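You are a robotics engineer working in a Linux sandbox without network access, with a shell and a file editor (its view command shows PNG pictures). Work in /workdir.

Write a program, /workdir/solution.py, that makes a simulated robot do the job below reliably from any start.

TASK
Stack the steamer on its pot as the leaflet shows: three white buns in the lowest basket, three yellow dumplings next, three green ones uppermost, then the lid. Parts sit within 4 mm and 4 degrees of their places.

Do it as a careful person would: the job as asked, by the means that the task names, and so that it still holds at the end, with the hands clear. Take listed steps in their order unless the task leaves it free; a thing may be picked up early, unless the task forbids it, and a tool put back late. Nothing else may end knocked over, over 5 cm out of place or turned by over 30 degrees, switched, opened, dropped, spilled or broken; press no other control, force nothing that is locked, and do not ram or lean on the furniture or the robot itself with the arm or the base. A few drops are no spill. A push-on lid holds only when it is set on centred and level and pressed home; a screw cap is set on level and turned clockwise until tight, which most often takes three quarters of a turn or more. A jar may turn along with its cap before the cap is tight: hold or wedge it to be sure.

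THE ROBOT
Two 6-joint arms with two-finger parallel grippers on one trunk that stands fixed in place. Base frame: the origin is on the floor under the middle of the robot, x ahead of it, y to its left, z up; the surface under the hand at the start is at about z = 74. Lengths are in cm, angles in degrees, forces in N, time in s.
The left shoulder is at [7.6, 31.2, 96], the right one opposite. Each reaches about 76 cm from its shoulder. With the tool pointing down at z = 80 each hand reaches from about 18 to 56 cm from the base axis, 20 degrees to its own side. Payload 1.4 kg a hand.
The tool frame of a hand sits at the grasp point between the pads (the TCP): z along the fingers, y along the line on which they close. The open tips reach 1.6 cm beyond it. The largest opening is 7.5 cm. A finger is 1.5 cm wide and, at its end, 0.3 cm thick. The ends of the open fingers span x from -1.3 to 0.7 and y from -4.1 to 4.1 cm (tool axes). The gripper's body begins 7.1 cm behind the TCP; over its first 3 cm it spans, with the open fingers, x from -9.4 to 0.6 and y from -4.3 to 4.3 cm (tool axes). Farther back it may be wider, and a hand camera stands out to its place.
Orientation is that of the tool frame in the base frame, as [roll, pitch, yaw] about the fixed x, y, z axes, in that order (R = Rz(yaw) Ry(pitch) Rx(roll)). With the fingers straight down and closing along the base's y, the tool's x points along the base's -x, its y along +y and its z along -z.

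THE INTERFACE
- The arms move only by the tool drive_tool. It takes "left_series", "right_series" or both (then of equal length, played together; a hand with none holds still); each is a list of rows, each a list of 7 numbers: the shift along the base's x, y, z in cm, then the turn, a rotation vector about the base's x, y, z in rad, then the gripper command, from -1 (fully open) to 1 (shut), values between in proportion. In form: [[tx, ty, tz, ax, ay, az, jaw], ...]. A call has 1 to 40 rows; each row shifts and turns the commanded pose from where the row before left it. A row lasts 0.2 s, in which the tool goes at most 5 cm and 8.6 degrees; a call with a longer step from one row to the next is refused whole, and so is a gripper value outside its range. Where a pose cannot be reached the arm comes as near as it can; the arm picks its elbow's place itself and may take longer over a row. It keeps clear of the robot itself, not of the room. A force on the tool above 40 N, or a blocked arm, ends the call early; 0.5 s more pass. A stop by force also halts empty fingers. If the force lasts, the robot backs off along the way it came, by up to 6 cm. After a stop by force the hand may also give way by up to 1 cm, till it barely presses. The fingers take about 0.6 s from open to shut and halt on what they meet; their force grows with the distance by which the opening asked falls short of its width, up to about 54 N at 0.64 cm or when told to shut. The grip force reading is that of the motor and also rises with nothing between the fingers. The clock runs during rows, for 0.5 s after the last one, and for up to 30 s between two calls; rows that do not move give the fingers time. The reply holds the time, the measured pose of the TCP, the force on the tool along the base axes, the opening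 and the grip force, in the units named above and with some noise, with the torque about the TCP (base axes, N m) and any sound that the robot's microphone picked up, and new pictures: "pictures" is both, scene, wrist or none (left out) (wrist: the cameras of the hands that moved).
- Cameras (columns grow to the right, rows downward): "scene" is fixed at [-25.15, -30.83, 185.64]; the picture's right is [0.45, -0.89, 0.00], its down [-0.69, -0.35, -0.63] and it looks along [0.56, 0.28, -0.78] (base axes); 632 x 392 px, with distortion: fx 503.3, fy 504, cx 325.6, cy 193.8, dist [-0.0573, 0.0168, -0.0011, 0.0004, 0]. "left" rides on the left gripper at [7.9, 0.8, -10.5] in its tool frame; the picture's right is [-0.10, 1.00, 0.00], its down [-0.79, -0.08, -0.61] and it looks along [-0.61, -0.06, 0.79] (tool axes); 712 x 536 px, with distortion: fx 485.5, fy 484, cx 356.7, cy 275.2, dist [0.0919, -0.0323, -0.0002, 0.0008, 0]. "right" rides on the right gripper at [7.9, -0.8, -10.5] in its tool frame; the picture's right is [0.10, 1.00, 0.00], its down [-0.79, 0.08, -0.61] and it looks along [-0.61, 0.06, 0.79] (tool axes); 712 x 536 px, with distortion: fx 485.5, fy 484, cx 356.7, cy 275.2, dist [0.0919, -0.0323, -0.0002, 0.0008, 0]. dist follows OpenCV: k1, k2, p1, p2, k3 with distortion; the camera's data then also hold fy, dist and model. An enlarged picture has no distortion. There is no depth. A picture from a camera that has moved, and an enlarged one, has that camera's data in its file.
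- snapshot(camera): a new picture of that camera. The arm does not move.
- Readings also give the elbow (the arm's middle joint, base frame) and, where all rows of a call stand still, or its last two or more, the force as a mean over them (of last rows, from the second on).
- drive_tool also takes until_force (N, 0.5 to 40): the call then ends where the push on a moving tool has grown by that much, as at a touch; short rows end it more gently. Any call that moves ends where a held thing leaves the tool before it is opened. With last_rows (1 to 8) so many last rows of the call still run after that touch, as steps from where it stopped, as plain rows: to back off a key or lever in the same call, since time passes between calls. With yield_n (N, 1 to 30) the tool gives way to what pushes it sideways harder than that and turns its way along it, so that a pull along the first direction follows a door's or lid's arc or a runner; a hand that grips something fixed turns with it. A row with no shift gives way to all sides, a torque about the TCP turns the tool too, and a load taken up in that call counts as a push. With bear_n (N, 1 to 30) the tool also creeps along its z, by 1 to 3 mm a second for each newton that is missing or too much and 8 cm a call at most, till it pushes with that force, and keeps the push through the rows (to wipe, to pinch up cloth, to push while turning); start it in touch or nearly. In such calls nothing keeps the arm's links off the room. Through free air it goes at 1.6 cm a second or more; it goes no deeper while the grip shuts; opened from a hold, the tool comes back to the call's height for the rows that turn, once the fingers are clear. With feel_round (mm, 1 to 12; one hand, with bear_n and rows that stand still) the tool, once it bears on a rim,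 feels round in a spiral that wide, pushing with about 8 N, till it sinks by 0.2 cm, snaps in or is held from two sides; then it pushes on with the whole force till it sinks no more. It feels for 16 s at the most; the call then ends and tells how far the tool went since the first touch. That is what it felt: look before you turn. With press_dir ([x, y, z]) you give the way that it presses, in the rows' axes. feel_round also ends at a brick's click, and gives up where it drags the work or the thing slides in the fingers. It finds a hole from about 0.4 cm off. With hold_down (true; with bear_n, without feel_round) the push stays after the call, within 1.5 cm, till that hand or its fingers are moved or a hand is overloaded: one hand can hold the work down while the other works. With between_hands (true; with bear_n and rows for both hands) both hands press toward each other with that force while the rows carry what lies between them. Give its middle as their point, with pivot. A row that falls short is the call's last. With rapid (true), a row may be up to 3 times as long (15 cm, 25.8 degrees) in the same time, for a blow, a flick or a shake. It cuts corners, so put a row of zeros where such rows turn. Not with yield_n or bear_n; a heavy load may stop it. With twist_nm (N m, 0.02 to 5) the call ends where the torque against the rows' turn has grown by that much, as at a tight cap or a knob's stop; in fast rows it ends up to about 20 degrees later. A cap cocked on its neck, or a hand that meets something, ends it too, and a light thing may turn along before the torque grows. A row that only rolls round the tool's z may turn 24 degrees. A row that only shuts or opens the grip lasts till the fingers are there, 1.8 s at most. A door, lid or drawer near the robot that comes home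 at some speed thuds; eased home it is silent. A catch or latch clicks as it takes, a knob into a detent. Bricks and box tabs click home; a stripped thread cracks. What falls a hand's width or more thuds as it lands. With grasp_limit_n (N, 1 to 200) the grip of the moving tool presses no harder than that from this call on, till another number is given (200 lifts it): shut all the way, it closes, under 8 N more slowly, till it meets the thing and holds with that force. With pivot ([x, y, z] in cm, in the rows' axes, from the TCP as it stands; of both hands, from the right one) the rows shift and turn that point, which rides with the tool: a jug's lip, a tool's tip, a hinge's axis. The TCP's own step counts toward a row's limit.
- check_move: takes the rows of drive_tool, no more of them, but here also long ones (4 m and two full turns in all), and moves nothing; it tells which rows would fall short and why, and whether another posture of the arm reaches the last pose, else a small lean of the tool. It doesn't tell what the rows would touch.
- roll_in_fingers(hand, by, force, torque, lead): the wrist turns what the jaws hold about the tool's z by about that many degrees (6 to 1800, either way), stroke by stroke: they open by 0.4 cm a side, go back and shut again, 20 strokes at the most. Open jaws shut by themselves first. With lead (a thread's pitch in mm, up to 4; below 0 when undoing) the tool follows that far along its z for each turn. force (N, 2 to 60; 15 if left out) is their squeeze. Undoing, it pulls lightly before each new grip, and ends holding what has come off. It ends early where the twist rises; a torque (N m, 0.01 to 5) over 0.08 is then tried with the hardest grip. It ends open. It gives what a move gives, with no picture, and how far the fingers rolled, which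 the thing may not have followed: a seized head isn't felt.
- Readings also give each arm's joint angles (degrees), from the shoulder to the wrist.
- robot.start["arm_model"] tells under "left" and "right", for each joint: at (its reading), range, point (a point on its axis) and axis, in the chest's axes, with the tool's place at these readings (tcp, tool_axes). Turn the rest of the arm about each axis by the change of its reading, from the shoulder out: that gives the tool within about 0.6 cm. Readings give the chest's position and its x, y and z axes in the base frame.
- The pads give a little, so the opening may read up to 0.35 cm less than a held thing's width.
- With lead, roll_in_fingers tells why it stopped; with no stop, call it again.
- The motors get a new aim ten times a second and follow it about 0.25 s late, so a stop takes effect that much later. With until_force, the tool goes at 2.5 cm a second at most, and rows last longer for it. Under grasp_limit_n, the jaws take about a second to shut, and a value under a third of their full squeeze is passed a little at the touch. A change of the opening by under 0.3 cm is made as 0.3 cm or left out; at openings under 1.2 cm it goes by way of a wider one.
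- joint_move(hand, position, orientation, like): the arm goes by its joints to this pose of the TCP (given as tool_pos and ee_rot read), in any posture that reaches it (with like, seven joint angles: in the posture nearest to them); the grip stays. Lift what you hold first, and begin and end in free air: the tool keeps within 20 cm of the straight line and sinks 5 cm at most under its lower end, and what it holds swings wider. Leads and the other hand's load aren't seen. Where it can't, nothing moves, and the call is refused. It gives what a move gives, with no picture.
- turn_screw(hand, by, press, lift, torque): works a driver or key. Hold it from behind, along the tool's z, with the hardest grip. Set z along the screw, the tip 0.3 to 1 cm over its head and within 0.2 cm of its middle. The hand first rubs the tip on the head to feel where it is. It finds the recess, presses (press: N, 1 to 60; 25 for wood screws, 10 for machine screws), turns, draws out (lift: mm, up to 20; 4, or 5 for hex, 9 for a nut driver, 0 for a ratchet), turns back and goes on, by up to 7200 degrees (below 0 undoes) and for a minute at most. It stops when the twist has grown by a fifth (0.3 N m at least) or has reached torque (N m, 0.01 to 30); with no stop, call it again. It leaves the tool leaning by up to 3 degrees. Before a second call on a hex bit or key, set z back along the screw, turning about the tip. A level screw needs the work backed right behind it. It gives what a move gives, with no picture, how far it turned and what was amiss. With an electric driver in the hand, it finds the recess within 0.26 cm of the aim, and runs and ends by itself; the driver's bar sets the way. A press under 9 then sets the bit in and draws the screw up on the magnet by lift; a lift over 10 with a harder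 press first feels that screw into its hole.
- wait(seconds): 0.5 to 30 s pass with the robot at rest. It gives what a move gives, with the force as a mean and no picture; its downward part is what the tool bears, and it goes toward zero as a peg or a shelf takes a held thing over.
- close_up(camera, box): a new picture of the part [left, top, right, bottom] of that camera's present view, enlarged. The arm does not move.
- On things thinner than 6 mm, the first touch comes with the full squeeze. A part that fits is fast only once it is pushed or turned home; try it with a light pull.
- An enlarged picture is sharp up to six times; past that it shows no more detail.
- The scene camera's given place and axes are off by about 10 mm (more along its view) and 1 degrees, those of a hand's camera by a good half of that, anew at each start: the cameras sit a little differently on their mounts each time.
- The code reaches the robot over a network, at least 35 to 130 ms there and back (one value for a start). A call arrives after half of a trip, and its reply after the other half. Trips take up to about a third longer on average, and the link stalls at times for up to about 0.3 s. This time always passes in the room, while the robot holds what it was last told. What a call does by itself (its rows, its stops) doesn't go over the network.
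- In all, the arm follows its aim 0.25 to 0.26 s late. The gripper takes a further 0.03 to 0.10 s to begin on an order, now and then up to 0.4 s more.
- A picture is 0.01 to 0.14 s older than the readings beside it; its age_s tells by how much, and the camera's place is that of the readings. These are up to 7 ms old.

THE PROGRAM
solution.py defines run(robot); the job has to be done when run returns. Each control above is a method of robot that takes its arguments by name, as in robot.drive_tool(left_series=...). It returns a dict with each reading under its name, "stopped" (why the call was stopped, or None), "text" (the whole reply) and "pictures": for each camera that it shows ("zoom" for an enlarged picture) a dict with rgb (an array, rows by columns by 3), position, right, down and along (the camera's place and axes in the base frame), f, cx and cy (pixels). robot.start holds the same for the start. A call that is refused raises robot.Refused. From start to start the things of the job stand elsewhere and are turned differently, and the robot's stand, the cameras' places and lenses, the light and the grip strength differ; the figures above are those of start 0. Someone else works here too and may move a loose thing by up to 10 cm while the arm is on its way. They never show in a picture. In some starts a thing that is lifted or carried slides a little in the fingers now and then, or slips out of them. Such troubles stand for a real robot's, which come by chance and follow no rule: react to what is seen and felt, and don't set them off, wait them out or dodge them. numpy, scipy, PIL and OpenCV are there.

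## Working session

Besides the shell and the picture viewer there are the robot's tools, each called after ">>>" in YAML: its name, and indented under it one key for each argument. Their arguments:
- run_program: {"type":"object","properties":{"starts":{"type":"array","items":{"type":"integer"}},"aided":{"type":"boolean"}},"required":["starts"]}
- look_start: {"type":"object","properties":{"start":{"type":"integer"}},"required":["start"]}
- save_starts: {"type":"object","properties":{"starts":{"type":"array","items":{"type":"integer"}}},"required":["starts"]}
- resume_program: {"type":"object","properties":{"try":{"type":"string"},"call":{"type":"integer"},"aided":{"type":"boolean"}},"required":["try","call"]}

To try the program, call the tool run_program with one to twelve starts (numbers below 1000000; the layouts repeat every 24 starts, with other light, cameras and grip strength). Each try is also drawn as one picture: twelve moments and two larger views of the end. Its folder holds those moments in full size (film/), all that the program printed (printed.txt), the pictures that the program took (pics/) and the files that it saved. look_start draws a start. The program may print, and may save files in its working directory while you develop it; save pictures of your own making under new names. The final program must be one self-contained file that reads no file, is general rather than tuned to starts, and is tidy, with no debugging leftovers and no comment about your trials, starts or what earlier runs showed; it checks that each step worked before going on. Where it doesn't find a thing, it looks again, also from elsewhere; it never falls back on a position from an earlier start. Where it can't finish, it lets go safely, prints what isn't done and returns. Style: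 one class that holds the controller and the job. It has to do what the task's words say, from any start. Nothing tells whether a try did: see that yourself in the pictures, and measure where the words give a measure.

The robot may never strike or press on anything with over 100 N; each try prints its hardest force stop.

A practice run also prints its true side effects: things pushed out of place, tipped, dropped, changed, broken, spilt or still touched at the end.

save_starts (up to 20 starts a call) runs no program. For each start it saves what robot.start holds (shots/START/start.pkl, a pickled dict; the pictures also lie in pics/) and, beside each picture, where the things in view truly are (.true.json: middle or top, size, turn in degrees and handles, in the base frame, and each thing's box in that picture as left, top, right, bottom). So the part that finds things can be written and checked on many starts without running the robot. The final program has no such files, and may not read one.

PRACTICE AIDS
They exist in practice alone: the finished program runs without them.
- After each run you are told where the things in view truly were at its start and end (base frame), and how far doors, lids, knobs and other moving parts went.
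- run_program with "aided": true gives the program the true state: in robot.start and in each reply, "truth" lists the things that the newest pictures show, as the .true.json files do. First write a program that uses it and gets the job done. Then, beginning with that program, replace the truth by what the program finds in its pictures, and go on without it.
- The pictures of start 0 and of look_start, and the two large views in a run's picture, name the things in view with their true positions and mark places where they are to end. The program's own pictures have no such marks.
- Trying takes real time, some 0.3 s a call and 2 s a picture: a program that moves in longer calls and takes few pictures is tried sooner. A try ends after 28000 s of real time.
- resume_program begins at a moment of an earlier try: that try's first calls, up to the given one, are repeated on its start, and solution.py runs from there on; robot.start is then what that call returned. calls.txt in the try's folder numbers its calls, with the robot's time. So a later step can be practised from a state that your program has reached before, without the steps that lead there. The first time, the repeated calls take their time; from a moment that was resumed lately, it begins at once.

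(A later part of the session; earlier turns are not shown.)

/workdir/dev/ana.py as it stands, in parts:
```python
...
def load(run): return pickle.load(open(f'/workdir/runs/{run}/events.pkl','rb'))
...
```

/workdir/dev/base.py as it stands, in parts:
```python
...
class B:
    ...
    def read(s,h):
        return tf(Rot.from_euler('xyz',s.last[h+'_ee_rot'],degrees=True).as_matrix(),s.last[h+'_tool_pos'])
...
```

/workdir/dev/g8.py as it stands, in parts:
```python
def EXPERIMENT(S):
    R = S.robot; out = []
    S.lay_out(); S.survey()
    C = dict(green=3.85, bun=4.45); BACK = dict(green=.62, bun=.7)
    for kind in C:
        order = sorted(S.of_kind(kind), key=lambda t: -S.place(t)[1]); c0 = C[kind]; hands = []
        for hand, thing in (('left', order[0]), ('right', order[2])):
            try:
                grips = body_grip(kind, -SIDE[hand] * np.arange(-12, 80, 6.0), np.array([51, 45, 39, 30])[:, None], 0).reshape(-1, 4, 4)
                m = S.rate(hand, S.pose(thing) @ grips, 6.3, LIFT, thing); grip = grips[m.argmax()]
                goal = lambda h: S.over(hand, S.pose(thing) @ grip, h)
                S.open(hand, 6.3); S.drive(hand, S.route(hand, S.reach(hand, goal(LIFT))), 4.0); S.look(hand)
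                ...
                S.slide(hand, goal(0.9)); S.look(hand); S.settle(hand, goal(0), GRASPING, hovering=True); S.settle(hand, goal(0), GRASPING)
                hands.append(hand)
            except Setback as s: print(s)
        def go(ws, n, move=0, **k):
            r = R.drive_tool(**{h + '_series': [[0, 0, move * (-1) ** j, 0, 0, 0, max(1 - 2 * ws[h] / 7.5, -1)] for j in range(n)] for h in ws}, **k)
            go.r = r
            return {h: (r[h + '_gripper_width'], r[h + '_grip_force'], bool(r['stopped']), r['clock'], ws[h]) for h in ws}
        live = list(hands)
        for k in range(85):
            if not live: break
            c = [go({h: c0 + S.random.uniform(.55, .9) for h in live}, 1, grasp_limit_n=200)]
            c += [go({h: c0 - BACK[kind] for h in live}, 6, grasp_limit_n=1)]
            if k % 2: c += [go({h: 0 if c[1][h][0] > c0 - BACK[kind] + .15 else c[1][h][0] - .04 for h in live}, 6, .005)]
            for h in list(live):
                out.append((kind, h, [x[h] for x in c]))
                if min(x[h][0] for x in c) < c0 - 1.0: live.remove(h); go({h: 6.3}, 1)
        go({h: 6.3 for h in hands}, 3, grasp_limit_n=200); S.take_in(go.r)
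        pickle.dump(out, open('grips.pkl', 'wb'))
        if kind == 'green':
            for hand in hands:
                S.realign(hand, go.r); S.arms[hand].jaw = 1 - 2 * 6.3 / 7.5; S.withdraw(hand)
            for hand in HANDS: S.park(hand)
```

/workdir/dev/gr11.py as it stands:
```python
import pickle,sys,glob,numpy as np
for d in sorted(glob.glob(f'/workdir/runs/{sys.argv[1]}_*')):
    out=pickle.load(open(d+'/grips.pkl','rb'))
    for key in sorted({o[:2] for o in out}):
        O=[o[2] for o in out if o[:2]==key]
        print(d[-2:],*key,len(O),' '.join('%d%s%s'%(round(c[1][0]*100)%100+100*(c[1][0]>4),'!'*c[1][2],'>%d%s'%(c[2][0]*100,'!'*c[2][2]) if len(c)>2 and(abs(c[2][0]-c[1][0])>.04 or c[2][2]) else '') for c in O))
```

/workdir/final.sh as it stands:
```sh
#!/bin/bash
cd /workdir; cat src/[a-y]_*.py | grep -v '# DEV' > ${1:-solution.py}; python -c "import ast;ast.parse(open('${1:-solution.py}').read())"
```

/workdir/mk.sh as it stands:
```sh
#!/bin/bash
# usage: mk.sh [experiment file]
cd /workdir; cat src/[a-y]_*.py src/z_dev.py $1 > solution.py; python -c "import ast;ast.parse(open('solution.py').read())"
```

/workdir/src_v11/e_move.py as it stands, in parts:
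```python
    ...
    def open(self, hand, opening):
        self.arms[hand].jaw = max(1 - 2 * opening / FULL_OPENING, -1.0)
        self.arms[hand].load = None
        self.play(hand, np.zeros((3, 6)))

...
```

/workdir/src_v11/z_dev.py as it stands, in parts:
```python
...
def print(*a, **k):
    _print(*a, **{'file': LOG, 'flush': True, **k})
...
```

```bash
cd /workdir; ls -d runs/03[6-9]* runs/040*; ls runs/039*/grips.pkl runs/040*/grips.pkl 2>/dev/null; python dev/gr11.py 039 | cut -c1-900; python dev/gr11.py 040 | cut -c1-900
```

```text
runs/036_start52
runs/036_start53
runs/036_start54
runs/036_start55
runs/036_start56
runs/036_start57
runs/036_start58
runs/036_start59
runs/036_start60
runs/036_start61
runs/036_start62
runs/036_start63
runs/037_start0
runs/038_start0
runs/039_start1
runs/039_start2
runs/039_start4
runs/039_start7
runs/040_start64
runs/040_start65
runs/040_start66
runs/040_start67
runs/040_start68
runs/040_start69
runs/040_start70
runs/040_start71
runs/040_start72
runs/040_start73
runs/040_start74
runs/040_start75
runs/039_start1/grips.pkl
runs/039_start2/grips.pkl
runs/039_start4/grips.pkl
runs/039_start7/grips.pkl
t1 bun left 85 107 129 129 131 107 109 105 129 89 111 133 136 129 111 107 81 131 107 138 96 129 129 114 136 129 111 133 107 140 111 107 96 98 94 125 109 98 92 116 116 118 92 83 133>383 87 120 98 120 120 105 118 87 140 83 116 94 92 116 76! 92 81 98 96 83 96 76 0 122 83! 116 118 118 103 89>385 76 0 114 96 92 114 116 118 118 103 96
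t1 bun right 85 136 127 98 127 129 129 105 98 129 131 116 109 0 133 116 96 98 140 92 96 96 129 94 118 138 98 131 116 109 103 96 118 140 140 138 129 105 136 138 96 138 129 114 136 0 114 118 129 131 133 118 129 131 133 133 136 96 138 140! 114 94 136 136 96 98 129 92 96 140! 140 94 136 129 98 140 131 94 136 138 138 131 114 118 140 0
t1 green left 85 72 74 65 76 41 4! 56 41 63 56 67 70 43 56 59 48 61 72 37 67 41 45 41 63 63 43 45 37 41 54 59 41 39 70 61 63 56 67 59 61 56 59 61 45 76 67 41 63 76 34! 56 78 41 56 37 34! 67 37 41 41 63 65 59 70 32 56 34 39 26 26 67 61 61 45 59 41 41 63 56 30 45 67 67 61 61
t1 green right 85 72 37 78 52 56 70! 54 74 50 81 56 39 41 54 39 70 54 59 72 54 76 41 74 56 78 78 72 34 76 76 78 72 74 74 59 78 81 72 56 78 72 72 39 78 72 56 76 78 41 83! 74 74 37 78 81 72! 74 74 50 72 74 59 41 74 74 76 76 70 81 74 56 78 81 72 74 37 78 72 54 41 72 74 74 59 52
t2 bun left 85 131 114 99 131 114 135 121 124 0 133 133 126 110 114 135 96 128 130 113 99 131 133 134 126 128 112 133 126 0 93 135 0 124 126 92 133 123 98 130 123 95 109 131 133 134 135 92 93 91 93 126 102 124 135 0 133 133 135 109 95 92 124 99 113 126 91 133 96 91 133 126 110 105 127 128 112 126 99 131 133 126 91 124 135 0
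t2 bun right 85 133 134 135 98 130 114 0 133 133 135 98 128 113 117 0 133 134 135 135 98 0 133 134 135 99 113 135 128 130 133 95 0 133 134 99 105 135 98 112 134 99 131 98 102 116 137 102 133 98 131 96 130 131 106 0 98 99 131 98 130 133 133 96 138 140 131 98 130 128 140 96 138 140 93 117 138 113 107 140 0 98 140 0 133 116
t2 green left 85 35 50 36 68 70 72 56! 77 51 37 71! 21! 23! 25! 28 9 21! 21 14 14 16 16 9 21 21 14 5 16 18! 2! 23! 15 16 8 21 21 22 23! 14 16 8 9 12 7 9 4! 7 16 28 19 11 22! 7 9 21 22! 14 23!>291! 23! 14 16 16 28 9 7 16 9 21 12! 7 9 11 14 23!>318! 9 30 30 30 12 23 23! 15 16! 28 9
t2 green right 83 35 49 61 46 60 71 28! 70 70 43 23! 58! 70! 42! 64 65 35! 42 28 26 68 40 44 58 60 42 72 64 22! 56! 68! 60 71 72 74 57 70 70! 63 25 77 70 61 42 64 51!>337 68 60 63 56 39 53!>295 37 40 42 42!>318 49 51!>351! 42! 44 36 37 40 42 35 37 49 40 2! 44 56 37 42 35!>335! 37 49 50 42 43 44 29! 37 62!
t4 bun right 61 114 137 138 138 130 132 116 137 111 114 135 98 94 135 135 110 114 118 130 130 92 134 118 138 130 114 108 130 132 114 62! 126 127 111 132 126 135 129 129 130 132 114 110 94 95 94 135 137 129 113 134 126 97 129 111 114 127 129 130 132 2!
t4 green left 85 81 33 34 76 78 70 71 33 38 79 70 33 34 74 78 68 70 54 66 50 73 66 68 70 71 65 46 50 63 65 50 63 65 66 50 63 65 66 68 30 70 44 57 23! 55 58! 70 62 63 65 57 42 55 34 57 68 60 38 70 39 62 55 39 38 70 70 36 58 60 39 33 55 58 70 62 54 58 34 36 66 38 58 70 62 65
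t4 green right 85 54 49 71 54 66 50 65 74 50 46 76 68 70 71 33 65 66 70 71 65 36 33 38 70 46 49 31 46 68 70 31 71 73 47 50 73 47 42 31 71 65 39 62 46! 60 33! 63 47 60 44 66 58 62 62 46 68 30 46 28 42 46 58 62 46 41 62 38 60 44 66 36 41 63 28 70 44 65 66 42 65 57 70 34 31 71
t7 bun left 85 119 132 132 109 112! 136! 109 132 106 103!>403! 136 109 122 136 129 112 109 112 116 99>403 132 116 99 106 129 132 132 109 129 132 136 116 112 106 103 116 112 106 109 132 106 96 112 132 109 132 132 136 99 132 106 129 132 116 103 106 129 132 109 99 112 109 132 132 136 109 112 116 112 116 109 132 116 99 93 136 109 112 109 132 132 136 119 129 132
t7 bun right 10 132 136 106 89 76! 76! 80 80 80 70!>300!
t7 green left 74 56 70 53! 73! 76! 76 70 73 17! 20>287! 10 14 14 23 14 14 27 7 27 10 33 17 27 10 30 30 10 14 37 14 14 14 17 7 20 30 20 20>320! 10 33>337 17 27 10 30 20 14 14 23!>356! 20 30 10 14 23 14 23 17 27 20 10 37 27 20 10 37 10 30 30 10 4 7 20 20 30 20>248!
t7 green right 5 73 37 17! 20! 54!Traceback (most recent call last):
  File "/workdir/dev/gr11.py", line 3, in <module>
    out=pickle.load(open(d+'/grips.pkl','rb'))
                    ~~~~^^^^^^^^^^^^^^^^^^^^^
FileNotFoundError: [Errno 2] No such file or directory: '/workdir/runs/040_start64/grips.pkl'
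```

```bash
cd /workdir; grep -h EVENT runs/039_*/dev.log runs/025_*/dev.log runs/024_*/dev.log runs/038_*/dev.log | sed 's/EVENT [0-9]* //' | sed 's/[0-9.]\+/N/g' | sort | uniq -c | sort -rn | head -20; grep -h EVENT runs/025_start4/dev.log | head; cat dev/g3.py | head -50
```

```text
    180 stopped in row N (left hand): the held thing left the tool; the commanded pose is now the measured one []
     36 stopped in row N (right hand): the held thing left the tool; the commanded pose is now the measured one []
EVENT 143 stopped in row 1 (left hand): the held thing left the tool; the commanded pose is now the measured one []
EVENT 151 stopped in row 1 (left hand): the held thing left the tool; the commanded pose is now the measured one []
EVENT 185 stopped in row 2 (left hand): the held thing left the tool; the commanded pose is now the measured one []
EVENT 215 stopped in row 1 (left hand): the held thing left the tool; the commanded pose is now the measured one []

def EXPERIMENT(S):
    R = S.robot; out = []
    group = int(R.start['left_tool_pos'][0] * 100 + R.start['right_tool_pos'][1] * 100) % 4
    S.lay_out(); S.survey()
    S.has_lost_load = lambda hand: False
    for i, thing in enumerate(sorted(S.of_kind('shumai'), key=lambda t: -S.place(t)[1])):
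        strategy = 'abcd'[(group + i) % 4]
        limit, opening = dict(a=(4, 6.0), b=(1, 4.15), c=(3, 6.0), d=(2, 4.15))[strategy]
        best = None
        for hand in HANDS:
            grips = body_grip('shumai', np.arange(0, 360, 6.0), 36, -10)
            m = S.rate(hand, S.pose(thing) @ grips, 6, LIFT, thing)
            if best is None or m.max() > best[0]: best = m.max(), hand, grips[m.argmax()]
        _, hand, grip = best
        def true():
            c = [t for t in R.last['truth'] if 'shumai' in t['name']]
            return min(c, key=lambda t: norm(np.array(t['centre'][:2]) - S.place(thing)[:2]))
        shift = np.zeros(3)
        goal = lambda h: S.over(hand, frame(shift) @ S.pose(thing) @ grip, h)
        def note(tag):
            t = true(); r = R.last
            c.append((tag, r[hand + '_gripper_width'], r[hand + '_grip_force'], S.tool(hand)[2, 3] - t['centre'][2], t['tilt'], r['clock'], R.n))
        S.open(hand, 6); S.travel(hand, S.reach(hand, goal(LIFT))); S.look(hand); S.settle(hand, goal(LIFT), ROUGH, tries=3)
        S.slide(hand, goal(0.9)); S.look(hand); first = np.array(true()['centre'])
        for k in range(14):
            c = []; out.append((strategy, i, c))
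            try:
                shift = (np.array(true()['centre']) - first) * (1, 1, 0)
                if norm(shift) > 1.5 or true()['tilt'] > 20: break
                S.settle(hand, goal(0), (0.25, 0.25, 0.25, 4, 4, 4), tries=3)
                if opening < 6: S.open(hand, opening)
                S.arms[hand].jaw = 1.0
                S.play(hand, np.zeros((1, 6)), grasp_limit_n=limit); note('close')
                S.play(hand, np.zeros((1, 6))); note('close')
                down = S.posture[hand].joints
                S.slide(hand, S.over(hand, S.tool(hand), LIFT)); note('up')
                S.drive(hand, [down], 0.8); note('down')
                S.open(hand, 6)
            except Setback as s:
                note('setback'); S.open(hand, 6)
            if min(x[1] for x in c if x[0] == 'close') < 2.75: break
        S.open(hand, 6); S.arms[hand].retreat = LIFT; S.withdraw(hand)
        pickle.dump(out, open('grips.pkl', 'wb'))
```

```bash
cd /workdir; python - <<'E'
s=open('dev/g8.py').read()
old=s[s.index("        for k in range(85):"):s.index("            for h in list(live):")]
new='''        for k in range(80):
            if not live: break
            c = [go({h: c0 + S.random.uniform(.55, 1.8) for h in live}, 1, grasp_limit_n=200)]
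            if k % 2: go({h: c0 + .1 for h in live}, 2)
            c += [go({h: c0 - BACK[kind] for h in live}, 4)]
            c += [go({h: c0 - BACK[kind] for h in live}, 4, .005)]
'''
s=s.replace(old,new).replace("BACK = dict(green=.62, bun=.7)","BACK = dict(green=.5, bun=.55)")
open('dev/g9.py','w').write(s)
E
./mk.sh dev/g9.py
```

```text
(no output)
```

>>> run_program:
  starts: [1,2,4,7]

```text
start 1: the program ran to its end; ended at 695 s after 450 calls; force stops 0; side effects: st bun0 broken; st bun1 broken; st jade0 broken; st jade1 broken; picture: runs/044_start1/film.png
truly, at the start (base frame, cm): steamer pot middle [63.3, 3.9, 77.0], turned -135.0 degrees; steamer basket middle [73.8, 38.1, 76.9], turned -141.0 degrees; pork bun middle [61.4, 23.5, 76.9], turned -98.0 degrees; pork bun middle [42.0, 14.3, 76.9], turned 102.0 degrees; pork bun middle [55.3, 18.0, 76.9], turned -18.0 degrees; steamer basket middle [80.6, 16.4, 76.9], turned -136.0 degrees; shumai dumpling middle [36.0, 8.7, 76.8], turned -178.0 degrees; shumai dumpling middle [60.2, 30.9, 76.8], turned -138.0 degrees; shumai dumpling middle [49.3, 12.5, 76.8], turned 62.0 degrees; steamer basket middle [49.0, -12.2, 76.9], turned -95.0 degrees; cabbage dumpling middle [54.2, 25.3, 76.8], turned -58.0 degrees; cabbage dumpling middle [43.2, 6.9, 76.8], turned 142.0 degrees; cabbage dumpling middle [48.1, 19.8, 76.8], turned 22.0 degrees; steamer lid middle [30.2, -7.6, 76.9], turned -135.0 degrees; dumpling board middle [50.2, 17.5, 74.6], turned -138.0 degrees; knurled nut middle [15.7, -44.0, 74.7], turned -135.0 degrees
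truly, at the end (base frame, cm): steamer pot middle [63.3, 3.9, 77.0], turned -135.0 degrees; steamer basket middle [73.8, 38.1, 76.9], turned -141.0 degrees; pork bun middle [61.7, 23.7, 76.9], turned -108.0 degrees; pork bun middle [42.1, 14.3, 76.9], turned 103.0 degrees; pork bun middle [55.3, 18.0, 76.9], turned -18.0 degrees; steamer basket middle [80.6, 16.4, 76.9], turned -136.0 degrees; shumai dumpling middle [36.0, 8.7, 76.8], turned -178.0 degrees; shumai dumpling middle [60.2, 30.9, 76.8], turned -138.0 degrees; shumai dumpling middle [49.3, 12.5, 76.8], turned 62.0 degrees; steamer basket middle [49.0, -12.2, 76.9], turned -95.0 degrees; cabbage dumpling middle [54.3, 25.4, 76.8], turned -66.0 degrees; cabbage dumpling middle [43.4, 6.7, 76.8], turned 153.0 degrees; cabbage dumpling middle [48.1, 19.8, 76.8], turned 22.0 degrees; steamer lid middle [30.2, -7.6, 76.9], turned -135.0 degrees; dumpling board middle [50.2, 17.5, 74.6], turned -138.0 degrees
calls 450 clock 694.8 cpu 21

start 2: the program ran to its end; ended at 672 s after 492 calls; force stops 0; side effects: st bun0 broken; st bun1 broken; st jade0 broken; st jade1 broken; picture: runs/044_start2/film.png
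truly, at the start (base frame, cm): steamer pot middle [63.3, 3.9, 77.0], turned -135.0 degrees; steamer basket middle [74.3, 38.6, 76.9], turned -136.0 degrees; pork bun middle [61.6, 23.4, 76.9], turned -96.0 degrees; pork bun middle [42.5, 13.8, 76.9], turned 104.0 degrees; pork bun middle [55.7, 17.8, 76.9], turned -16.0 degrees; steamer basket middle [80.1, 15.5, 76.9], turned -135.0 degrees; shumai dumpling middle [36.6, 8.2, 76.8], turned -176.0 degrees; shumai dumpling middle [60.3, 30.8, 76.8], turned -136.0 degrees; shumai dumpling middle [49.8, 12.1, 76.8], turned 64.0 degrees; steamer basket middle [47.8, -14.8, 76.9], turned -96.0 degrees; cabbage dumpling middle [54.4, 25.1, 76.8], turned -56.0 degrees; cabbage dumpling middle [43.8, 6.5, 76.8], turned 144.0 degrees; cabbage dumpling middle [48.5, 19.5, 76.8], turned 24.0 degrees; steamer lid middle [29.3, -7.3, 76.9], turned -129.0 degrees; dumpling board middle [50.6, 17.2, 74.6], turned -136.0 degrees
truly, at the end (base frame, cm): steamer pot middle [63.3, 3.9, 77.0], turned -135.0 degrees; steamer basket middle [74.3, 38.6, 76.9], turned -136.0 degrees; pork bun middle [62.0, 23.7, 76.9], turned -88.0 degrees; pork bun middle [42.6, 13.6, 76.9], turned 105.0 degrees; pork bun middle [55.7, 17.8, 76.9], turned -16.0 degrees; steamer basket middle [80.1, 15.5, 76.9], turned -135.0 degrees; shumai dumpling middle [36.6, 8.2, 76.8], turned -176.0 degrees; shumai dumpling middle [60.3, 30.8, 76.8], turned -136.0 degrees; shumai dumpling middle [49.8, 12.1, 76.8], turned 64.0 degrees; steamer basket middle [47.8, -14.8, 76.9], turned -96.0 degrees; cabbage dumpling middle [54.5, 25.1, 76.8], turned -56.0 degrees; cabbage dumpling middle [43.9, 6.4, 76.8], turned 145.0 degrees; cabbage dumpling middle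 [48.5, 19.5, 76.8], turned 24.0 degrees; steamer lid middle [29.3, -7.3, 76.9], turned -129.0 degrees; dumpling board middle [50.6, 17.2, 74.6], turned -136.0 degrees
calls 492 clock 671.6 cpu 22

start 4: the program ran to its end; ended at 1071 s after 645 calls; force stops 0; side effects: st bun0 broken; st jade0 broken; st jade1 broken; picture: runs/044_start4/film.png
truly, at the start (base frame, cm): steamer pot middle [63.3, 3.9, 77.0], turned -135.0 degrees; steamer basket middle [74.6, 38.5, 76.9], turned -140.0 degrees; pork bun middle [59.3, 22.8, 76.9], turned -94.0 degrees; pork bun middle [40.6, 12.2, 76.9], turned 106.0 degrees; pork bun middle [53.6, 16.8, 76.9], turned -14.0 degrees; steamer basket middle [80.6, 17.4, 76.9], turned -122.0 degrees; shumai dumpling middle [35.0, 6.3, 76.8], turned -174.0 degrees; shumai dumpling middle [57.6, 30.0, 76.8], turned -134.0 degrees; shumai dumpling middle [48.0, 10.9, 76.8], turned 66.0 degrees; steamer basket middle [49.0, -12.2, 76.9], turned -95.0 degrees; cabbage dumpling middle [52.0, 24.1, 76.8], turned -54.0 degrees; cabbage dumpling middle [42.3, 4.9, 76.8], turned 146.0 degrees; cabbage dumpling middle [46.3, 18.1, 76.8], turned 26.0 degrees; steamer lid middle [30.2, -7.6, 76.9], turned -135.0 degrees; dumpling board middle [48.5, 16.0, 74.6], turned -134.0 degrees
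truly, at the end (base frame, cm): steamer pot middle [63.3, 3.9, 77.0], turned -135.0 degrees; steamer basket middle [74.6, 38.5, 76.9], turned -140.0 degrees; pork bun middle [59.4, 22.8, 76.9], turned -100.0 degrees; pork bun middle [40.6, 12.2, 76.9], turned 106.0 degrees; pork bun middle [53.6, 16.8, 76.9], turned -14.0 degrees; steamer basket middle [80.6, 17.4, 76.9], turned -122.0 degrees; shumai dumpling middle [35.0, 6.3, 76.8], turned -174.0 degrees; shumai dumpling middle [57.6, 30.0, 76.8], turned -134.0 degrees; shumai dumpling middle [48.0, 10.9, 76.8], turned 66.0 degrees; steamer basket middle [49.0, -12.2, 76.9], turned -95.0 degrees; cabbage dumpling middle [52.1, 24.1, 76.8], turned -55.0 degrees; cabbage dumpling middle [42.3, 4.9, 76.8], turned 147.0 degrees; cabbage dumpling middle [46.3, 18.1, 76.8], turned 26.0 degrees; steamer lid middle [30.2, -7.6, 76.9], turned -135.0 degrees; dumpling board middle [48.5, 16.0, 74.6], turned -134.0 degrees; steamer leaflet middle [81.9, -11.9, 87.3], turned -136.0 degrees
calls 645 clock 1071.5 cpu 21

start 7: the program ran to its end; ended at 967 s after 661 calls; force stops 0; side effects: st bun0 broken; st bun1 broken; st jade0 broken; st jade1 broken; picture: runs/044_start7/film.png
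truly, at the start (base frame, cm): steamer pot middle [63.3, 3.9, 77.0], turned -135.0 degrees; steamer basket middle [74.2, 38.3, 76.9], turned -129.0 degrees; pork bun middle [61.9, 22.7, 76.9], turned -95.0 degrees; pork bun middle [43.0, 12.6, 76.9], turned 105.0 degrees; pork bun middle [56.1, 16.9, 76.9], turned -15.0 degrees; steamer basket middle [79.4, 18.2, 76.9], turned -115.0 degrees; shumai dumpling middle [37.2, 6.8, 76.8], turned -175.0 degrees; shumai dumpling middle [60.4, 30.0, 76.8], turned -135.0 degrees; shumai dumpling middle [50.3, 11.1, 76.8], turned 65.0 degrees; steamer basket middle [48.6, -15.0, 76.9], turned -88.0 degrees; cabbage dumpling middle [54.6, 24.2, 76.8], turned -55.0 degrees; cabbage dumpling middle [44.5, 5.3, 76.8], turned 145.0 degrees; cabbage dumpling middle [48.8, 18.4, 76.8], turned 25.0 degrees; steamer lid middle [29.5, -6.3, 76.9], turned -143.0 degrees; dumpling board middle [51.0, 16.2, 74.6], turned -135.0 degrees
truly, at the end (base frame, cm): steamer pot middle [63.3, 3.9, 77.0], turned -135.0 degrees; steamer basket middle [74.2, 38.3, 76.9], turned -129.0 degrees; pork bun middle [62.1, 22.4, 76.9], turned -95.0 degrees; pork bun middle [43.0, 12.5, 76.9], turned 105.0 degrees; pork bun middle [56.1, 16.9, 76.9], turned -15.0 degrees; steamer basket middle [79.4, 18.2, 76.9], turned -115.0 degrees; shumai dumpling middle [37.2, 6.8, 76.8], turned -175.0 degrees; shumai dumpling middle [60.4, 30.0, 76.8], turned -135.0 degrees; shumai dumpling middle [50.3, 11.1, 76.8], turned 65.0 degrees; steamer basket middle [48.6, -15.0, 76.9], turned -88.0 degrees; cabbage dumpling middle [54.8, 23.9, 76.8], turned -64.0 degrees; cabbage dumpling middle [44.6, 5.2, 76.8], turned 143.0 degrees; cabbage dumpling middle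 [48.8, 18.4, 76.8], turned 25.0 degrees; steamer lid middle [29.5, -6.3, 76.9], turned -143.0 degrees; dumpling board middle [51.0, 16.2, 74.6], turned -135.0 degrees; steamer leaflet middle [88.3, -6.5, 87.3], turned -135.0 degrees
calls 661 clock 967.1 cpu 22
```

```bash
cd /workdir; cat > dev/gr14.py <<'E'
import pickle,sys,glob,numpy as np
for d in sorted(glob.glob(f'/workdir/runs/{sys.argv[1]}_*')):
    out=pickle.load(open(d+'/grips.pkl','rb'))
    for key in sorted({o[:2] for o in out}):
        O=[o[2] for o in out if o[:2]==key]
        print(d[-2:],*key,len(O),' '.join('%d/%.0f%s%s'%(round(c[1][0]*100),c[1][1],'!'*c[1][2],'>%d/%.0f%s'%(c[2][0]*100,c[2][1],'!'*c[2][2]) if (abs(c[2][0]-c[1][0])>.04 or c[2][2]) else '') for c in O))
E
python dev/gr14.py 044 | cut -c1-1100
```

```text
t1 bun left 21 396/2! 385/4 392/3! 381/4 396/3! 396/0! 383/4! 374/5 381/4! 367/5!>394/1 403/0>389/0 389/1 389/0 392/1 394/1 400/0>383/1 403/0>392/1 389/0 392/0 403/0>383/0 403/0>310/10!
t1 bun right 9 392/3! 392/3 376/4! 394/3 385/3! 392/3! 381/4! 396/3 319/16!>387/1
t1 green left 80 326/4! 341/3! 330/3! 319/5! 337/4! 323/4! 339/3! 328/4! 330/4! 328/4! 330/4! 330/4! 330/3! 330/4! 337/3! 321/4! 339/3 330/4! 337/3! 319/5! 326/4! 317/5!>330/1 339/1 339/0 339/0 341/0 341/1 341/0 341/0 341/0 341/0 341/0 341/0 341/0 341/0 341/0 341/0 341/0 341/0 341/0 341/0 341/0 341/0 341/0 341/0 341/0 341/0 341/0 341/0 341/0 341/0 341/0 341/0 341/0 341/0 330/1 330/0 332/0 332/0 332/0 334/0 334/0 334/0 334/1 337/0 337/1 337/0 337/0 339/1 339/1 339/1 339/1 341/0 341/0 341/0 341/0 341/0 341/0 341/0 341/0
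t1 green right 80 330/4! 334/4! 341/3! 326/5! 341/3! 321/6! 337/4! 328/4! 323/4! 339/3! 334/4! 330/0! 332/0! 332/1! 334/0! 334/0! 337/1 337/0! 334/0! 334/0! 334/0! 334/0! 334/0 334/0 334/0 334/0 334/0 334/0 334/0 334/0 337/0 337/0 337/0 337/0 337/0 337/0 337/0 337/0 337/0 337/0 337/0 337/0 337/0 337/0 337/0 337/0 337/0 337/0 337/0 337/0 337/0 337/0 337/0 337/0 337/0 337/0 337/0 337/0 337/0 337/0 337/0 337/0 337/0 337/0 337/0 337/0 337/0 337/0 337/0 337/0 337/0 337/0 337/0 337/0 337/0 337/0 337/0 337/0 337/0 337/0
t2 bun left 80 393/3! 395/1! 371/1!>386/0 386/1! 388/1! 389/1! 389/1! 391/0! 391/1! 393/0! 400/0 370/1!>391/0 391/0! 399/2!>388/0 389/1! 391/0! 391/0! 391/0! 395/0 371/1!>400/0 393/0! 400/1!>391/0 370/1!>386/0 386/1! 388/0 389/1! 391/0! 391/0! 391/1! 393/0 370/1!>400/0 391/0! 391/0! 392/0 395/0!>386/1 386/0! 388/1! 389/0! 389/1! 391/0! 391/0! 391/1! 393/0 370/2!>391/0 391/1! 391/1! 393/0! 368/2!>395/0 370/1!>399/0 391/0! 391/0 391/0! 388/0! 389/0! 391/0! 391/1! 388/0! 391/0 391/0! 392/1! 392/0! 399/0 391/1! 391/0! 391/0! 393/0>393/0! 370/1!>399/0 391/0 391/0! 391/0! 393/0!>386/0 386/1 388/0! 388/1! 389/0 391/0! 391/0! 391/1! 391/0! 392/1
t2 bun right 79 386/4! 398/0!>393/1 379/1! 392/1! 375/2! 384/2! 379/1! 391/1! 386/0! 391/1! 392/1 375/2! 378/1! 391/1! 391/1! 375/2! 379/1! 391/1! 393/1 377/2! 389/1! 391/1! 384/4!>389/1 391/1! 392/1 374/2! 377/2! 389/1! 391/1! 392/0 377/2! 389/1! 391/1! 392/0 379/1! 391/1! 392/1! 372/2! 378/1! 391/0! 391/1! 375/2! 375/2 379/1! 392/0! 372/2! 377/1! 388/1! 389/0! 391/0! 392/1 379/2! 391/0! 386/2! 391/0! 391/1! 372/2!>385/1 375/1 386/1! 389/1! 391/1! 392/2 377/2! 389/1! 391/1! 392/0>392/1! 372/2!>385/1 377/2 386/1! 389/1! 391/1! 392/1 372/2! 375/1! 377/2 388/1! 391/1! 391/1! 315/11!>388/0
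t2 green left 33 332/4! 322/5! 339/3 333/5! 337/3 321/6!>336/1 337/0 318/2! 321/2 318/2 321/2! 319/1 319/2 318/2 318/2 318/2 332/2 321/2 319/2 321/2! 319/2 319/2 318/2 321/2! 332/0! 335/1! 335/1! 336/1! 340/0>336/0 346/0>328/1 319/2 318/1 349/0>265/13!
t2 green right 6 335/4! 323/5! 340/3 321/5! 337/4 279/10!>333/1
t4 bun left 80 379/3! 387/3 392/3! 379/4 379/4! 368/5!>389/0 390/1 389/0 389/1 390/0 390/0 390/0 390/0 390/0 390/1 390/0 390/0 392/1 392/0 387/0 387/1 387/1 389/0 389/0 390/0 390/0 390/0 392/1 392/0 394/0 394/1 394/0 390/0 390/0 390/0 392/0 392/1 394/0 394/0 387/0 387/0 389/0 389/0 390/0 390/1 390/1 390/0 392/0 392/0 394/1 394/0 394/0 390/1 390/1 390/0 387/0 387/1 387/0 389/1 389/0 390/0 390/0 390/0 390/1 392/1 392/1 394/0 394/0 398/0 389/1 390/1 390/0 390/0 392/0 394/0 389/0 389/0 390/1 390/0 390/0
t4 green left 80 346/1!>334/4 323/4! 325/4! 330/4! 330/4! 314/5!>338/2 333/3! 338/3 318/5! 323/4! 338/2 326/3! 328/4! 322/4! 338/3! 322/5! 338/3 318/5! 326/4! 322/4! 338/3 315/6! 317/5!>286/27 334/1 334/0 336/1 336/0 338/0 338/1 338/0 338/1 339/0 334/0 336/0 336/1 338/0 338/1 338/0 338/1 339/0 339/0 339/0 339/0 342/0 333/1 334/0 334/0 334/0 336/0 336/1 338/0 338/0 338/0 338/0 339/0 339/1 339/0 339/0 336/1 338/1 338/0 338/0 338/1 339/1 339/0 339/0 339/1 342/0 333/1 334/0 334/0 334/0 334/0 336/0 338/0 338/0 338/0 338/0 339/0 339/1
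t4 green right 80 326/6! 323/6! 338/2! 312/5!>333/0 333/0! 333/0! 334/0! 334/1 334/0! 334/0! 336/0 336/0! 338/0! 338/1! 338/0! 338/0! 338/0 338/0! 338/0! 338/0! 338/0 338/0! 338/0! 338/0 338/0 338/0 338/0 338/0 338/0 338/0 338/0 338/0 338/0 338/0 338/0 338/0 338/0 338/0 338/0 338/0 338/0 338/0 338/0 338/0 338/0 338/0 338/0 338/0 338/0 338/0 338/0 338/0 338/0 338/0 338/0 338/0 338/0 338/0 338/0 338/0 338/0 338/0 338/0 338/0 338/0 338/0 338/0 338/0 338/0 338/0 338/0 338/0 338/0 338/0 338/0 338/0 338/0 338/0 339/0 338/0
t7 bun left 80 370/5!>396/1 389/0! 376/2! 393/3!>389/1 376/2! 389/1! 373/2! 380/1!>376/2 380/2! 376/1! 380/1!>376/2 373/2! 380/2! 376/2! 389/1! 373/2! 380/2! 380/2! 376/2! 376/2! 376/2! 386/2! 376/2! 389/1! 380/2! 380/1! 376/2! 389/0! 376/2! 376/2! 389/2! 380/2!>376/2 376/2! 389/1! 376/2! 380/1! 376/2! 376/2! 380/2! 376/2! 380/2!>376/2 389/1! 380/2! 380/2! 380/1! 380/2! 376/2! 389/1! 380/1! 380/1! 380/2!>376/1 376/2! 373/2! 376/2! 389/1! 380/2! 380/2! 380/2! 380/2! 380/2! 380/2! 376/1! 386/1! 380/2! 380/2! 389/0! 380/2! 380/2! 376/2! 389/0! 376/2! 389/1! 376/2! 376/1! 376/2! 389/2! 376/2! 380/1! 376/1! 389/0!
t7 bun right 32 366/6!>389/1 373/2! 380/2!>376/1 376/1! 389/1! 389/0! 386/0! 389/1! 373/7!>386/1 389/1! 389/0! 386/0! 389/1! 389/1! 393/0!>389/0 386/0! 389/1! 389/0! 393/0!>386/0 389/1! 389/1! 389/1! 386/0! 389/1! 389/1! 386/0! 389/0! 389/0! 389/1! 389/1! 396/0!>389/1 333/8!>389/0
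t7 green left 80 314/7!>350/2 337/0! 320/2! 320/2! 317/2!>340/0 337/0! 340/1! 340/0! 340/0! 340/0! 340/1! 340/0! 340/0! 340/0! 340/0! 340/0! 340/0! 330/0! 333/1! 333/0! 333/0! 333/0! 333/0! 337/0! 337/1! 337/1 337/0! 337/0 337/0! 337/0! 340/1! 340/0 340/0 340/0 340/0 340/0 340/0 340/0 340/0 330/1 333/0 333/0 333/0 333/0>333/1! 333/0 337/1 337/0 337/1 337/0 337/0 337/0 337/0 340/0 340/1 340/0 340/0 340/0 333/0 333/0 333/1 333/1 337/1 337/0 337/0 337/0 337/0 337/0 340/1 340/0 340/0 340/0 340/0 340/0 340/0 340/0 340/0 340/0 340/0 340/0 340/0
t7 green right 80 310/8!>337/1 323/2! 320/2! 323/1! 323/2! 333/1! 320/2! 323/2! 333/1! 320/2! 323/1! 337/1!>333/1 320/2! 333/1! 337/1! 323/2! 320/1! 333/1! 323/2! 340/0!>333/1 320/2! 333/0! 333/0! 340/0!>333/1 333/1! 320/2 333/1! 320/1 333/1! 333/0! 304/8!>340/0 340/0 317/1 320/1 317/1 317/2 317/1 317/1 320/2 346/0>340/1 317/2 346/0>320/1 346/0>340/0 346/0>337/1! 317/2 346/0>340/0 317/1 346/0>333/1 333/0 333/0 333/1>337/0 337/0 337/0 337/0 337/0 337/0 340/0 333/1 333/1 337/1 333/1 333/1 333/0 337/1 337/0 346/0 333/1 333/1 333/1 337/0 340/1 346/0 337/1 333/1 337/1 337/0 337/0 340/0 346/0 333/0
```

```bash
cd /workdir; ./final.sh; cmp solution.py final_v11.py && echo final restored; cat > dev/gr15.py <<'E'
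import pickle,glob,numpy as np
for d in sorted(glob.glob('/workdir/runs/03[0-9]_*')):
    try: out=pickle.load(open(d+'/grips.pkl','rb'))
    except Exception: continue
    print(d,len(out),out[0])
out=[]
for d in sorted(glob.glob('/workdir/runs/03[0-7]_*')):
    try: o=pickle.load(open(d+'/grips.pkl','rb'))
    except Exception: continue
    if o[0][0] in 'ABCD': out+=[(d[-6:],)+x for x in o]
for s in 'ABCD':
    O=sorted([o for o in out if o[1]==s],key=lambda o:o[2][1][0])
    print(s,len(O))
    print(' '.join('%d>%d(%.1f)'%(o[2][0][0]*100,o[2][1][0]*100,o[2][1][3]-o[2][0][3]) for o in O))
E
python dev/gr15.py | cut -c1-2200
```

```text
final restored
/workdir/runs/030_start0 108 ('A', [(4.51, 0.2, False, 98.8), (3.45, 3.1, False, 102.7), (3.45, 2.2, False, 103.5)], 0)
/workdir/runs/030_start14 108 ('A', [(4.4, 0.1, False, 93.5), (3.38, 3.3, False, 97.2), (3.38, 3.2, False, 98.0)], 0)
/workdir/runs/030_start2 108 ('A', [(4.4, 0.2, False, 95.8), (3.39, 3.6, False, 99.5), (3.39, 3.4, False, 100.3)], 0)
/workdir/runs/030_start22 100 ('A', [(4.7, 0.0, False, 96.7), (3.39, 3.6, False, 100.8), (3.39, 3.3, False, 101.5)], 0)
/workdir/runs/032_start10 29 ('b', 0, [('close', 3.18, 3.8, np.float64(1.212080853355971), 1, 111.3, 51), ('then', 3.18, 3.8, np.float64(1.2008075885764669), 1, 112.5, 52), ('up', 2.74, 5.6, np.float64(2.6801929421706205), 5, 115.5, 53), ('down', 2.74, 5.9, np.float64(2.441549236023377), 4, 118.1, 54), ('setback', 6.03, 0.0, np.float64(2.5651398035138158), 0, 120.3, 56)])
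/workdir/runs/032_start15 34 ('a', 0, [('close', 2.86, 5.8, np.float64(1.4289594991941357), 1, 111.8, 52), ('up', 2.86, 6.2, np.float64(1.381446653880019), 2, 114.2, 53), ('down', 2.86, 6.7, np.float64(1.3872096831649259), 1, 116.8, 54)])
/workdir/runs/032_start19 31 ('d', 0, [('close', 3.25, 3.7, np.float64(0.8075351540071836), 1, 114.6, 52), ('then', 3.25, 4.1, np.float64(0.8155082388979338), 1, 116.2, 53), ('up', 3.23, 3.7, np.float64(0.8526994696639747), 2, 118.7, 54), ('down', 3.23, 2.8, np.float64(0.785178113006225), 3, 121.1, 55)])
/workdir/runs/032_start2 29 ('d', 0, [('close', 3.18, 3.4, np.float64(1.526187194958439), 0, 110.5, 52), ('then', 3.18, 3.3, np.float64(1.526187194958439), 0, 111.7, 53), ('setback', 3.09, 2.5, np.float64(2.3485054918176047), 3, 114.8, 55)])
/workdir/runs/032_start6 38 ('c', 0, [('close', 2.96, 5.4, np.float64(1.3839768937570653), 0, 110.3, 51), ('up', 2.99, 6.0, np.float64(1.4261336115346097), 3, 112.7, 52), ('down', 2.96, 5.1, np.float64(1.3840556914438054), 0, 115.2, 53)])
/workdir/runs/032_start8 36 ('a', 0, [('close', 3.19, 3.4, np.float64(1.3825726811274563), 0, 115.6, 53), ('up', 2.9, 6.2, np.float64(1.6315837345627529), 4, 118.0, 54), ('down', 2.9, 6.1, np.float64(1.5394995764887653), 6, 120.6, 55)])
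/workdir/runs/038_start0 133 ('X', [(4.71, 0.1, False, 100.4), (3.19, 0.0, False, 102.1), (3.19, 0.1, False, 103.5)], 0, 'green')
/workdir/runs/039_start1 340 ('green', 'left', [(4.71, 0.1, False, 118.0, 4.701975434907803), (3.72, 1.2, False, 120.4, 3.23)])
/workdir/runs/039_start2 338 ('green', 'left', [(4.49, 0.1, False, 115.3, 4.487999933463962), (3.35, 3.7, False, 118.0, 3.23)])
/workdir/runs/039_start4 231 ('green', 'left', [(4.5, 0.1, False, 116.5, 4.49462725482576), (3.81, 1.0, False, 118.7, 3.23)])
/workdir/runs/039_start7 174 ('green', 'left', [(4.59, 0.0, False, 122.2, 4.58349565969327), (3.56, 1.9, False, 124.8, 3.23)])
A 106
459>277(4.2) 459>279(4.2) 438>280(4.3) 440>283(4.2) 434>294(4.0) 433>295(4.0) 459>295(4.2) 430>295(4.0) 440>297(3.8) 453>300(4.1) 438>305(4.0) 438>305(4.0) 442>308(3.9) 463>309(4.1) 442>310(4.0) 440>311(3.8) 434>311(4.0) 468>312(4.2) 462>314(4.1) 440>314(4.2) 440>315(4.2) 438>321(4.0) 463>323(4.0) 436>323(3.9) 469>323(4.4) 434>325(4.1) 465>325(3.9) 430>327(3.7) 438>328(3.9) 470>328(4.0) 465>329(4.0) 462>330(3.8) 430>330(3.8) 442>330(3.7) 453>332(3.6) 438>332(3.9) 470>332(4.0) 434>333(3.8) 442>333(3.8) 445>333(3.9) 455>335(3.7) 463>335(3.8) 438>337(3.8) 440>337(3.8) 468>337(4.0) 440>338(3.7) 440>339(3.9) 440>339(3.7) 470>339(4.1) 440>339(3.8) 473>339(4.0) 445>340(3.8) 442>340(3.8) 442>340(4.0) 433>340(3.7) 444>341(3.9) 444>341(3.9) 438>342(3.8) 445>342(4.0) 444>342(3.8) 442>342(4.0) 434>342(3.6) 465>342(3.9) 437>342(3.6) 445>342(3.7) 438>343(3.8) 438>343(3.8) 449>343(3.8) 447>344(3.8) 448>344(3.8) 440>344(3.8) 448>344(3.8) 448>344(3.7) 448>344(4.0) 451>345(3.9) 440>345(3.8) 449>345(3.8) 449>345(3.8) 440>345(3.8) 447>345(3.8) 451>347(3.8) 451>347(3.7) 440>348(3.8) 442>348(3.9) 451>348(3.8) 453>350(3.9) 455>350(3.8) 455>350(3.7) 445>350(3.7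) 455>350(3.7) 475>350(3.8) 454>350(3.8) 445>350(3.7) 447>351(3.6) 447>351(3.8) 426>352(3.7) 455>352(3.9) 455>352(3.8) 447>353(3.7) 428>353(3.7) 428>354(3.6) 468>361(3.9) 458>362(4.0) 462>365(3.8) 430>365(3.6) 462>367(3.9)
B 106
596>266(5.9) 630>280(6.2) 610>286(5.8) 624>288(6.0) 610>295(6.0) 602>295(6.0) 612>298(6.0) 610>298(6.0) 613>300(6.0) 610>302(5.7) 620>307(6.0) 615>310(6.2) 615>310(6.2) 615>311(6.0) 625>317(6.2) 619>322(6.0) 640>323(5.9) 605>323(5.8) 630>323(6.2) 620>325(5.8) 603>325(5.6) 610>325(5.7) 622>325(6.2) 601>325(6.0) 616>326(5.8) 642>326(6.1) 615>326(5.8) 608>327(5.6) 617>328(5.7) 605>328(5.9) 620>329(5.8) 605>330(5.7) 614>332(5.8) 625>332(5.8) 605>334(5.6) 612>335(5.5) 616>336(5.8) 615>336(5.8) 605>336(5.5) 618>337(5.8) 622>337(5.8) 610>339(5.9) 620>339(5.8) 610>339(5.6) 622>339(5.8) 641>339(6.0) 622>340(5.8) 612>340(5.7) 642>341(5.9) 625>341(5.9) 625>342(5.8) 596>343(5.6) 629>343(5.8) 629>344(5.8) 627>344(5.7) 599>344(5.5) 616>344(5.5) 627>345(5.9) 628>345(5.8) 628>345(5.8) 630>345(5.8) 601>346(5.6) 602>347(5.6) 622>347(5.8) 622>347(5.8) 633>347(5.8) 631>348(5.9) 603>348(5.6) 603>348(5.6) 601>348(5.6) 603>349(5.6) 605>350(5.6) 605>350(5.7) 634>350(5.8) 605>350(5.6) 605>350(5.6) 635>350(5.8) 603>350(5.5) 605>350(5.6) 622>350(5.7) 636>350(5.7) 636>350(6.2) 605>350(5.5) 636>352(5.8) 638>352(5.9) 638>352(5.8) 627>352(5.9) 636>352(5.8) 608>353(5.5) 608>353(5.5) 638>353(5.8) 636>353(5.8) 616>354(5.8) 623>354(5.8) 608>354(5.6) 640>355(5.7) 610>355(5.6) 640>355(5.8) 601>356(5.7) 638>356(5.7) 610>356(5.5) 610>365(5.6) 640>365(6.0) 612>365(5.8) 633>367(5.9) 613>368(5.6)
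C 106
633>270(6.1) 619>274(6.1) 617>275(6.2) 608>283(6.1) 610>283(6.1) 602>286(6.0) 605>287(6.0) 622>287(6.0) 628>288(6.2) 600>290(5.9) 624>295(5.9) 636>297(6.1) 629>297(6.1) 625>298(6.0) 606>302(5.8) 615>305(6.0) 617>307(6.0) 633>319(5.8) 633>319(6.0) 635>320(5.8) 636>322(5.7) 605>322(5.5) 626>326(5.7) 637>326(6.0) 635>327(5.8) 605>327(5.5) 603>328(5.7) 605>328(5.8) 602>328(5.8) 636>329(6.0) 605>330(5.8) 635>330(6.0) 635>330(6.0) 605>330(5.8) 635>330(5.7) 627>330(5.9) 638>330(5.7) 612>332(5.6) 631>332(6.1) 612>332(5.9) 609>332(5.9) 640>333(5.7) 614>334(5.8) 614>334(5.8) 615>335(5.8) 635>335(6.0) 617>335(5.8) 615>335(5.8) 610>335(5.8) 616>336(5.8) 638>336(5.7) 619>336(5.8) 619>336(5.7) 616>337(5.8) 616>337(5.8) 619>337(5.8) 619>337(5.8) 615>337(5.8) 610>338(5.8) 620>338(5.7) 620>339(5.8) 619>339(5.8) 638>339(5.9) 610>339(5.6) 619>339(5.7) 619>339(5.8) 619>339(5.8) 622>340(5.7) 620>340(5.8) 622>340(5.9) 625>341(5.8) 614>341(5.8) 625>341(5.8) 614>341(5.8) 596>341(5.7) 625>341(6.2) 638>341(6.0) 625>342(5.8) 625>342(5.8) 624>342(5.8) 613>342(5.5) 616>342(5.6) 598>343(5.7) 596>343(5.6) 626>344(5.8) 627>344(5.9) 627>344(5.8) 629>345(5.8) 627>345(5.8) 619>346(5.6) 629>346(5.8) 601>347(5.6) 619>347(5.6) 633>347(5.7) 630>347(5.8) 603>348(5.6) 620>348(5.8) 633>348(5.8) 633>349(5.8) 634>350(5.8) 634>350(5.9) 634>350(5.8) 606>351(5.5) 605>352(5.6) 627>352(5.8) 635>352(6.2)
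D 106
540>274(5.3) 520>290(5.5) 552>291(5.6) 529>291(5.8) 528>300(5.4) 524>300(5.4) 535>302(5.3) 536>302(5.4) 526>304(5.4) 524>308(5.4) 530>312(5.6) 508>320(5.3) 540>320(5.6) 535>320(5.5) 517>326(5.5) 512>328(5.4) 538>328(5.6) 546>328(5.5) 517>329(5.3) 539>334(5.2) 538>335(5.2) 538>335(5.2) 539>335(5.2) 532>336(5.1) 513>337(5.1) 542>337(5.2) 547>337(5.4) 540>338(5.2) 541>339(5.2) 532>339(5.0) 517>339(5.2) 517>341(5.1) 517>343(4.9) 538>344(5.1) 539>345(5.2) 540>345(5.2) 533>345(5.1) 529>347(5.0) 518>347(5.0) 546>347(5.2) 513>348(5.0) 541>348(5.2) 513>348(5.0) 514>349(4.9) 515>350(5.0) 520>350(5.0) 515>350(4.9) 517>351(5.0) 517>352(5.0) 517>352(5.0) 547>352(5.2) 538>353(5.1) 518>353(4.9) 509>354(5.0) 520>355(5.0) 550>355(5.2) 520>355(4.9) 541>356(5.0) 521>356(5.1) 512>356(5.0) 519>356(4.9) 540>356(5.0) 517>358(5.1) 524>358(5.0) 524>358(4.9) 540>361(5.1) 521>365(5.1) 508>365(5.0) 524>367(5.2) 515>367(5.2) 545>367(5.4) 525>367(5.2) 543>367(5.3) 515>367(4.9) 526>370(5.2) 528>370(5.2) 528>370(5.2) 517>370(4.9) 515>370(4.9) 518>370(5.1) 518>370(5.0) 526>370(5.1) 518>371(5.1) 532>372(5.2) 530>373(5.1) 550>374(5.4) 532>374(5.2) 532>374(5.2) 511>374(5.0) 522>375(5.0) 522>375(5.2) 532>375(5.2) 526>376(5.1) 526>376(5.2) 535>376(5.2) 525>377(5.2) 536>377(5.2) 526>377(5.2) 508>378(5.0) 538>378(5.1) 539>379(5.2) 539>379(5.1) 508>381(5.0) 509>383(5.0) 509>383(5.0) 533>385(5.2)
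```

```bash
cd /workdir; python - <<'E'
s=open('dev/g8.py').read()
old=s[s.index("        def go(ws"):s.index("        go({h: 6.3 for h in hands}, 3")]
new='''        def go(ws, n, zs=None, **k):
            zs = zs or [0] * n
            r = R.drive_tool(**{h + '_series': [[0, 0, z, 0, 0, 0, max(1 - 2 * ws[h] / 7.5, -1)] for z in zs] for h in ws}, **k)
            go.r = r
            return {h: (r[h + '_gripper_width'], r[h + '_grip_force'], bool(r['stopped']) and h in r['stopped'], r['clock'], r[h + '_tool_pos'][2]) for h in ws}
        live = list(hands)
        for k in range(30):
            if not live: break
            limit = (1, 1, 1.4)[k % 3]
            c = [go({h: c0 + S.random.uniform(1.0, 1.8) for h in live}, 2)]
            c += [go({h: 0 for h in live}, 10, grasp_limit_n=limit)]
            c += [go({h: 0 for h in live}, 0, [.3, .6, .9, 1.2, 1.5, 1.5, 1, .5, 0, 0, 0])]
            stop = go.r['stopped']
            if not stop: c += [go({h: 0 for h in live}, 0, [-1, -2, -1.5, -1.2, -.9, -.6, -.3, 0])]
            stop = stop or go.r['stopped']
            for h in list(live):
                out.append((kind, h, [x[h] for x in c], limit))
                if stop or min(x[h][0] for x in c) < c0 - 1.1: live.remove(h); go({h: 6.3}, 1)
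'''
s=s.replace(old,new)
open('dev/g10.py','w').write(s)
E
./mk.sh dev/g10.py
```

```text
(no output)
```

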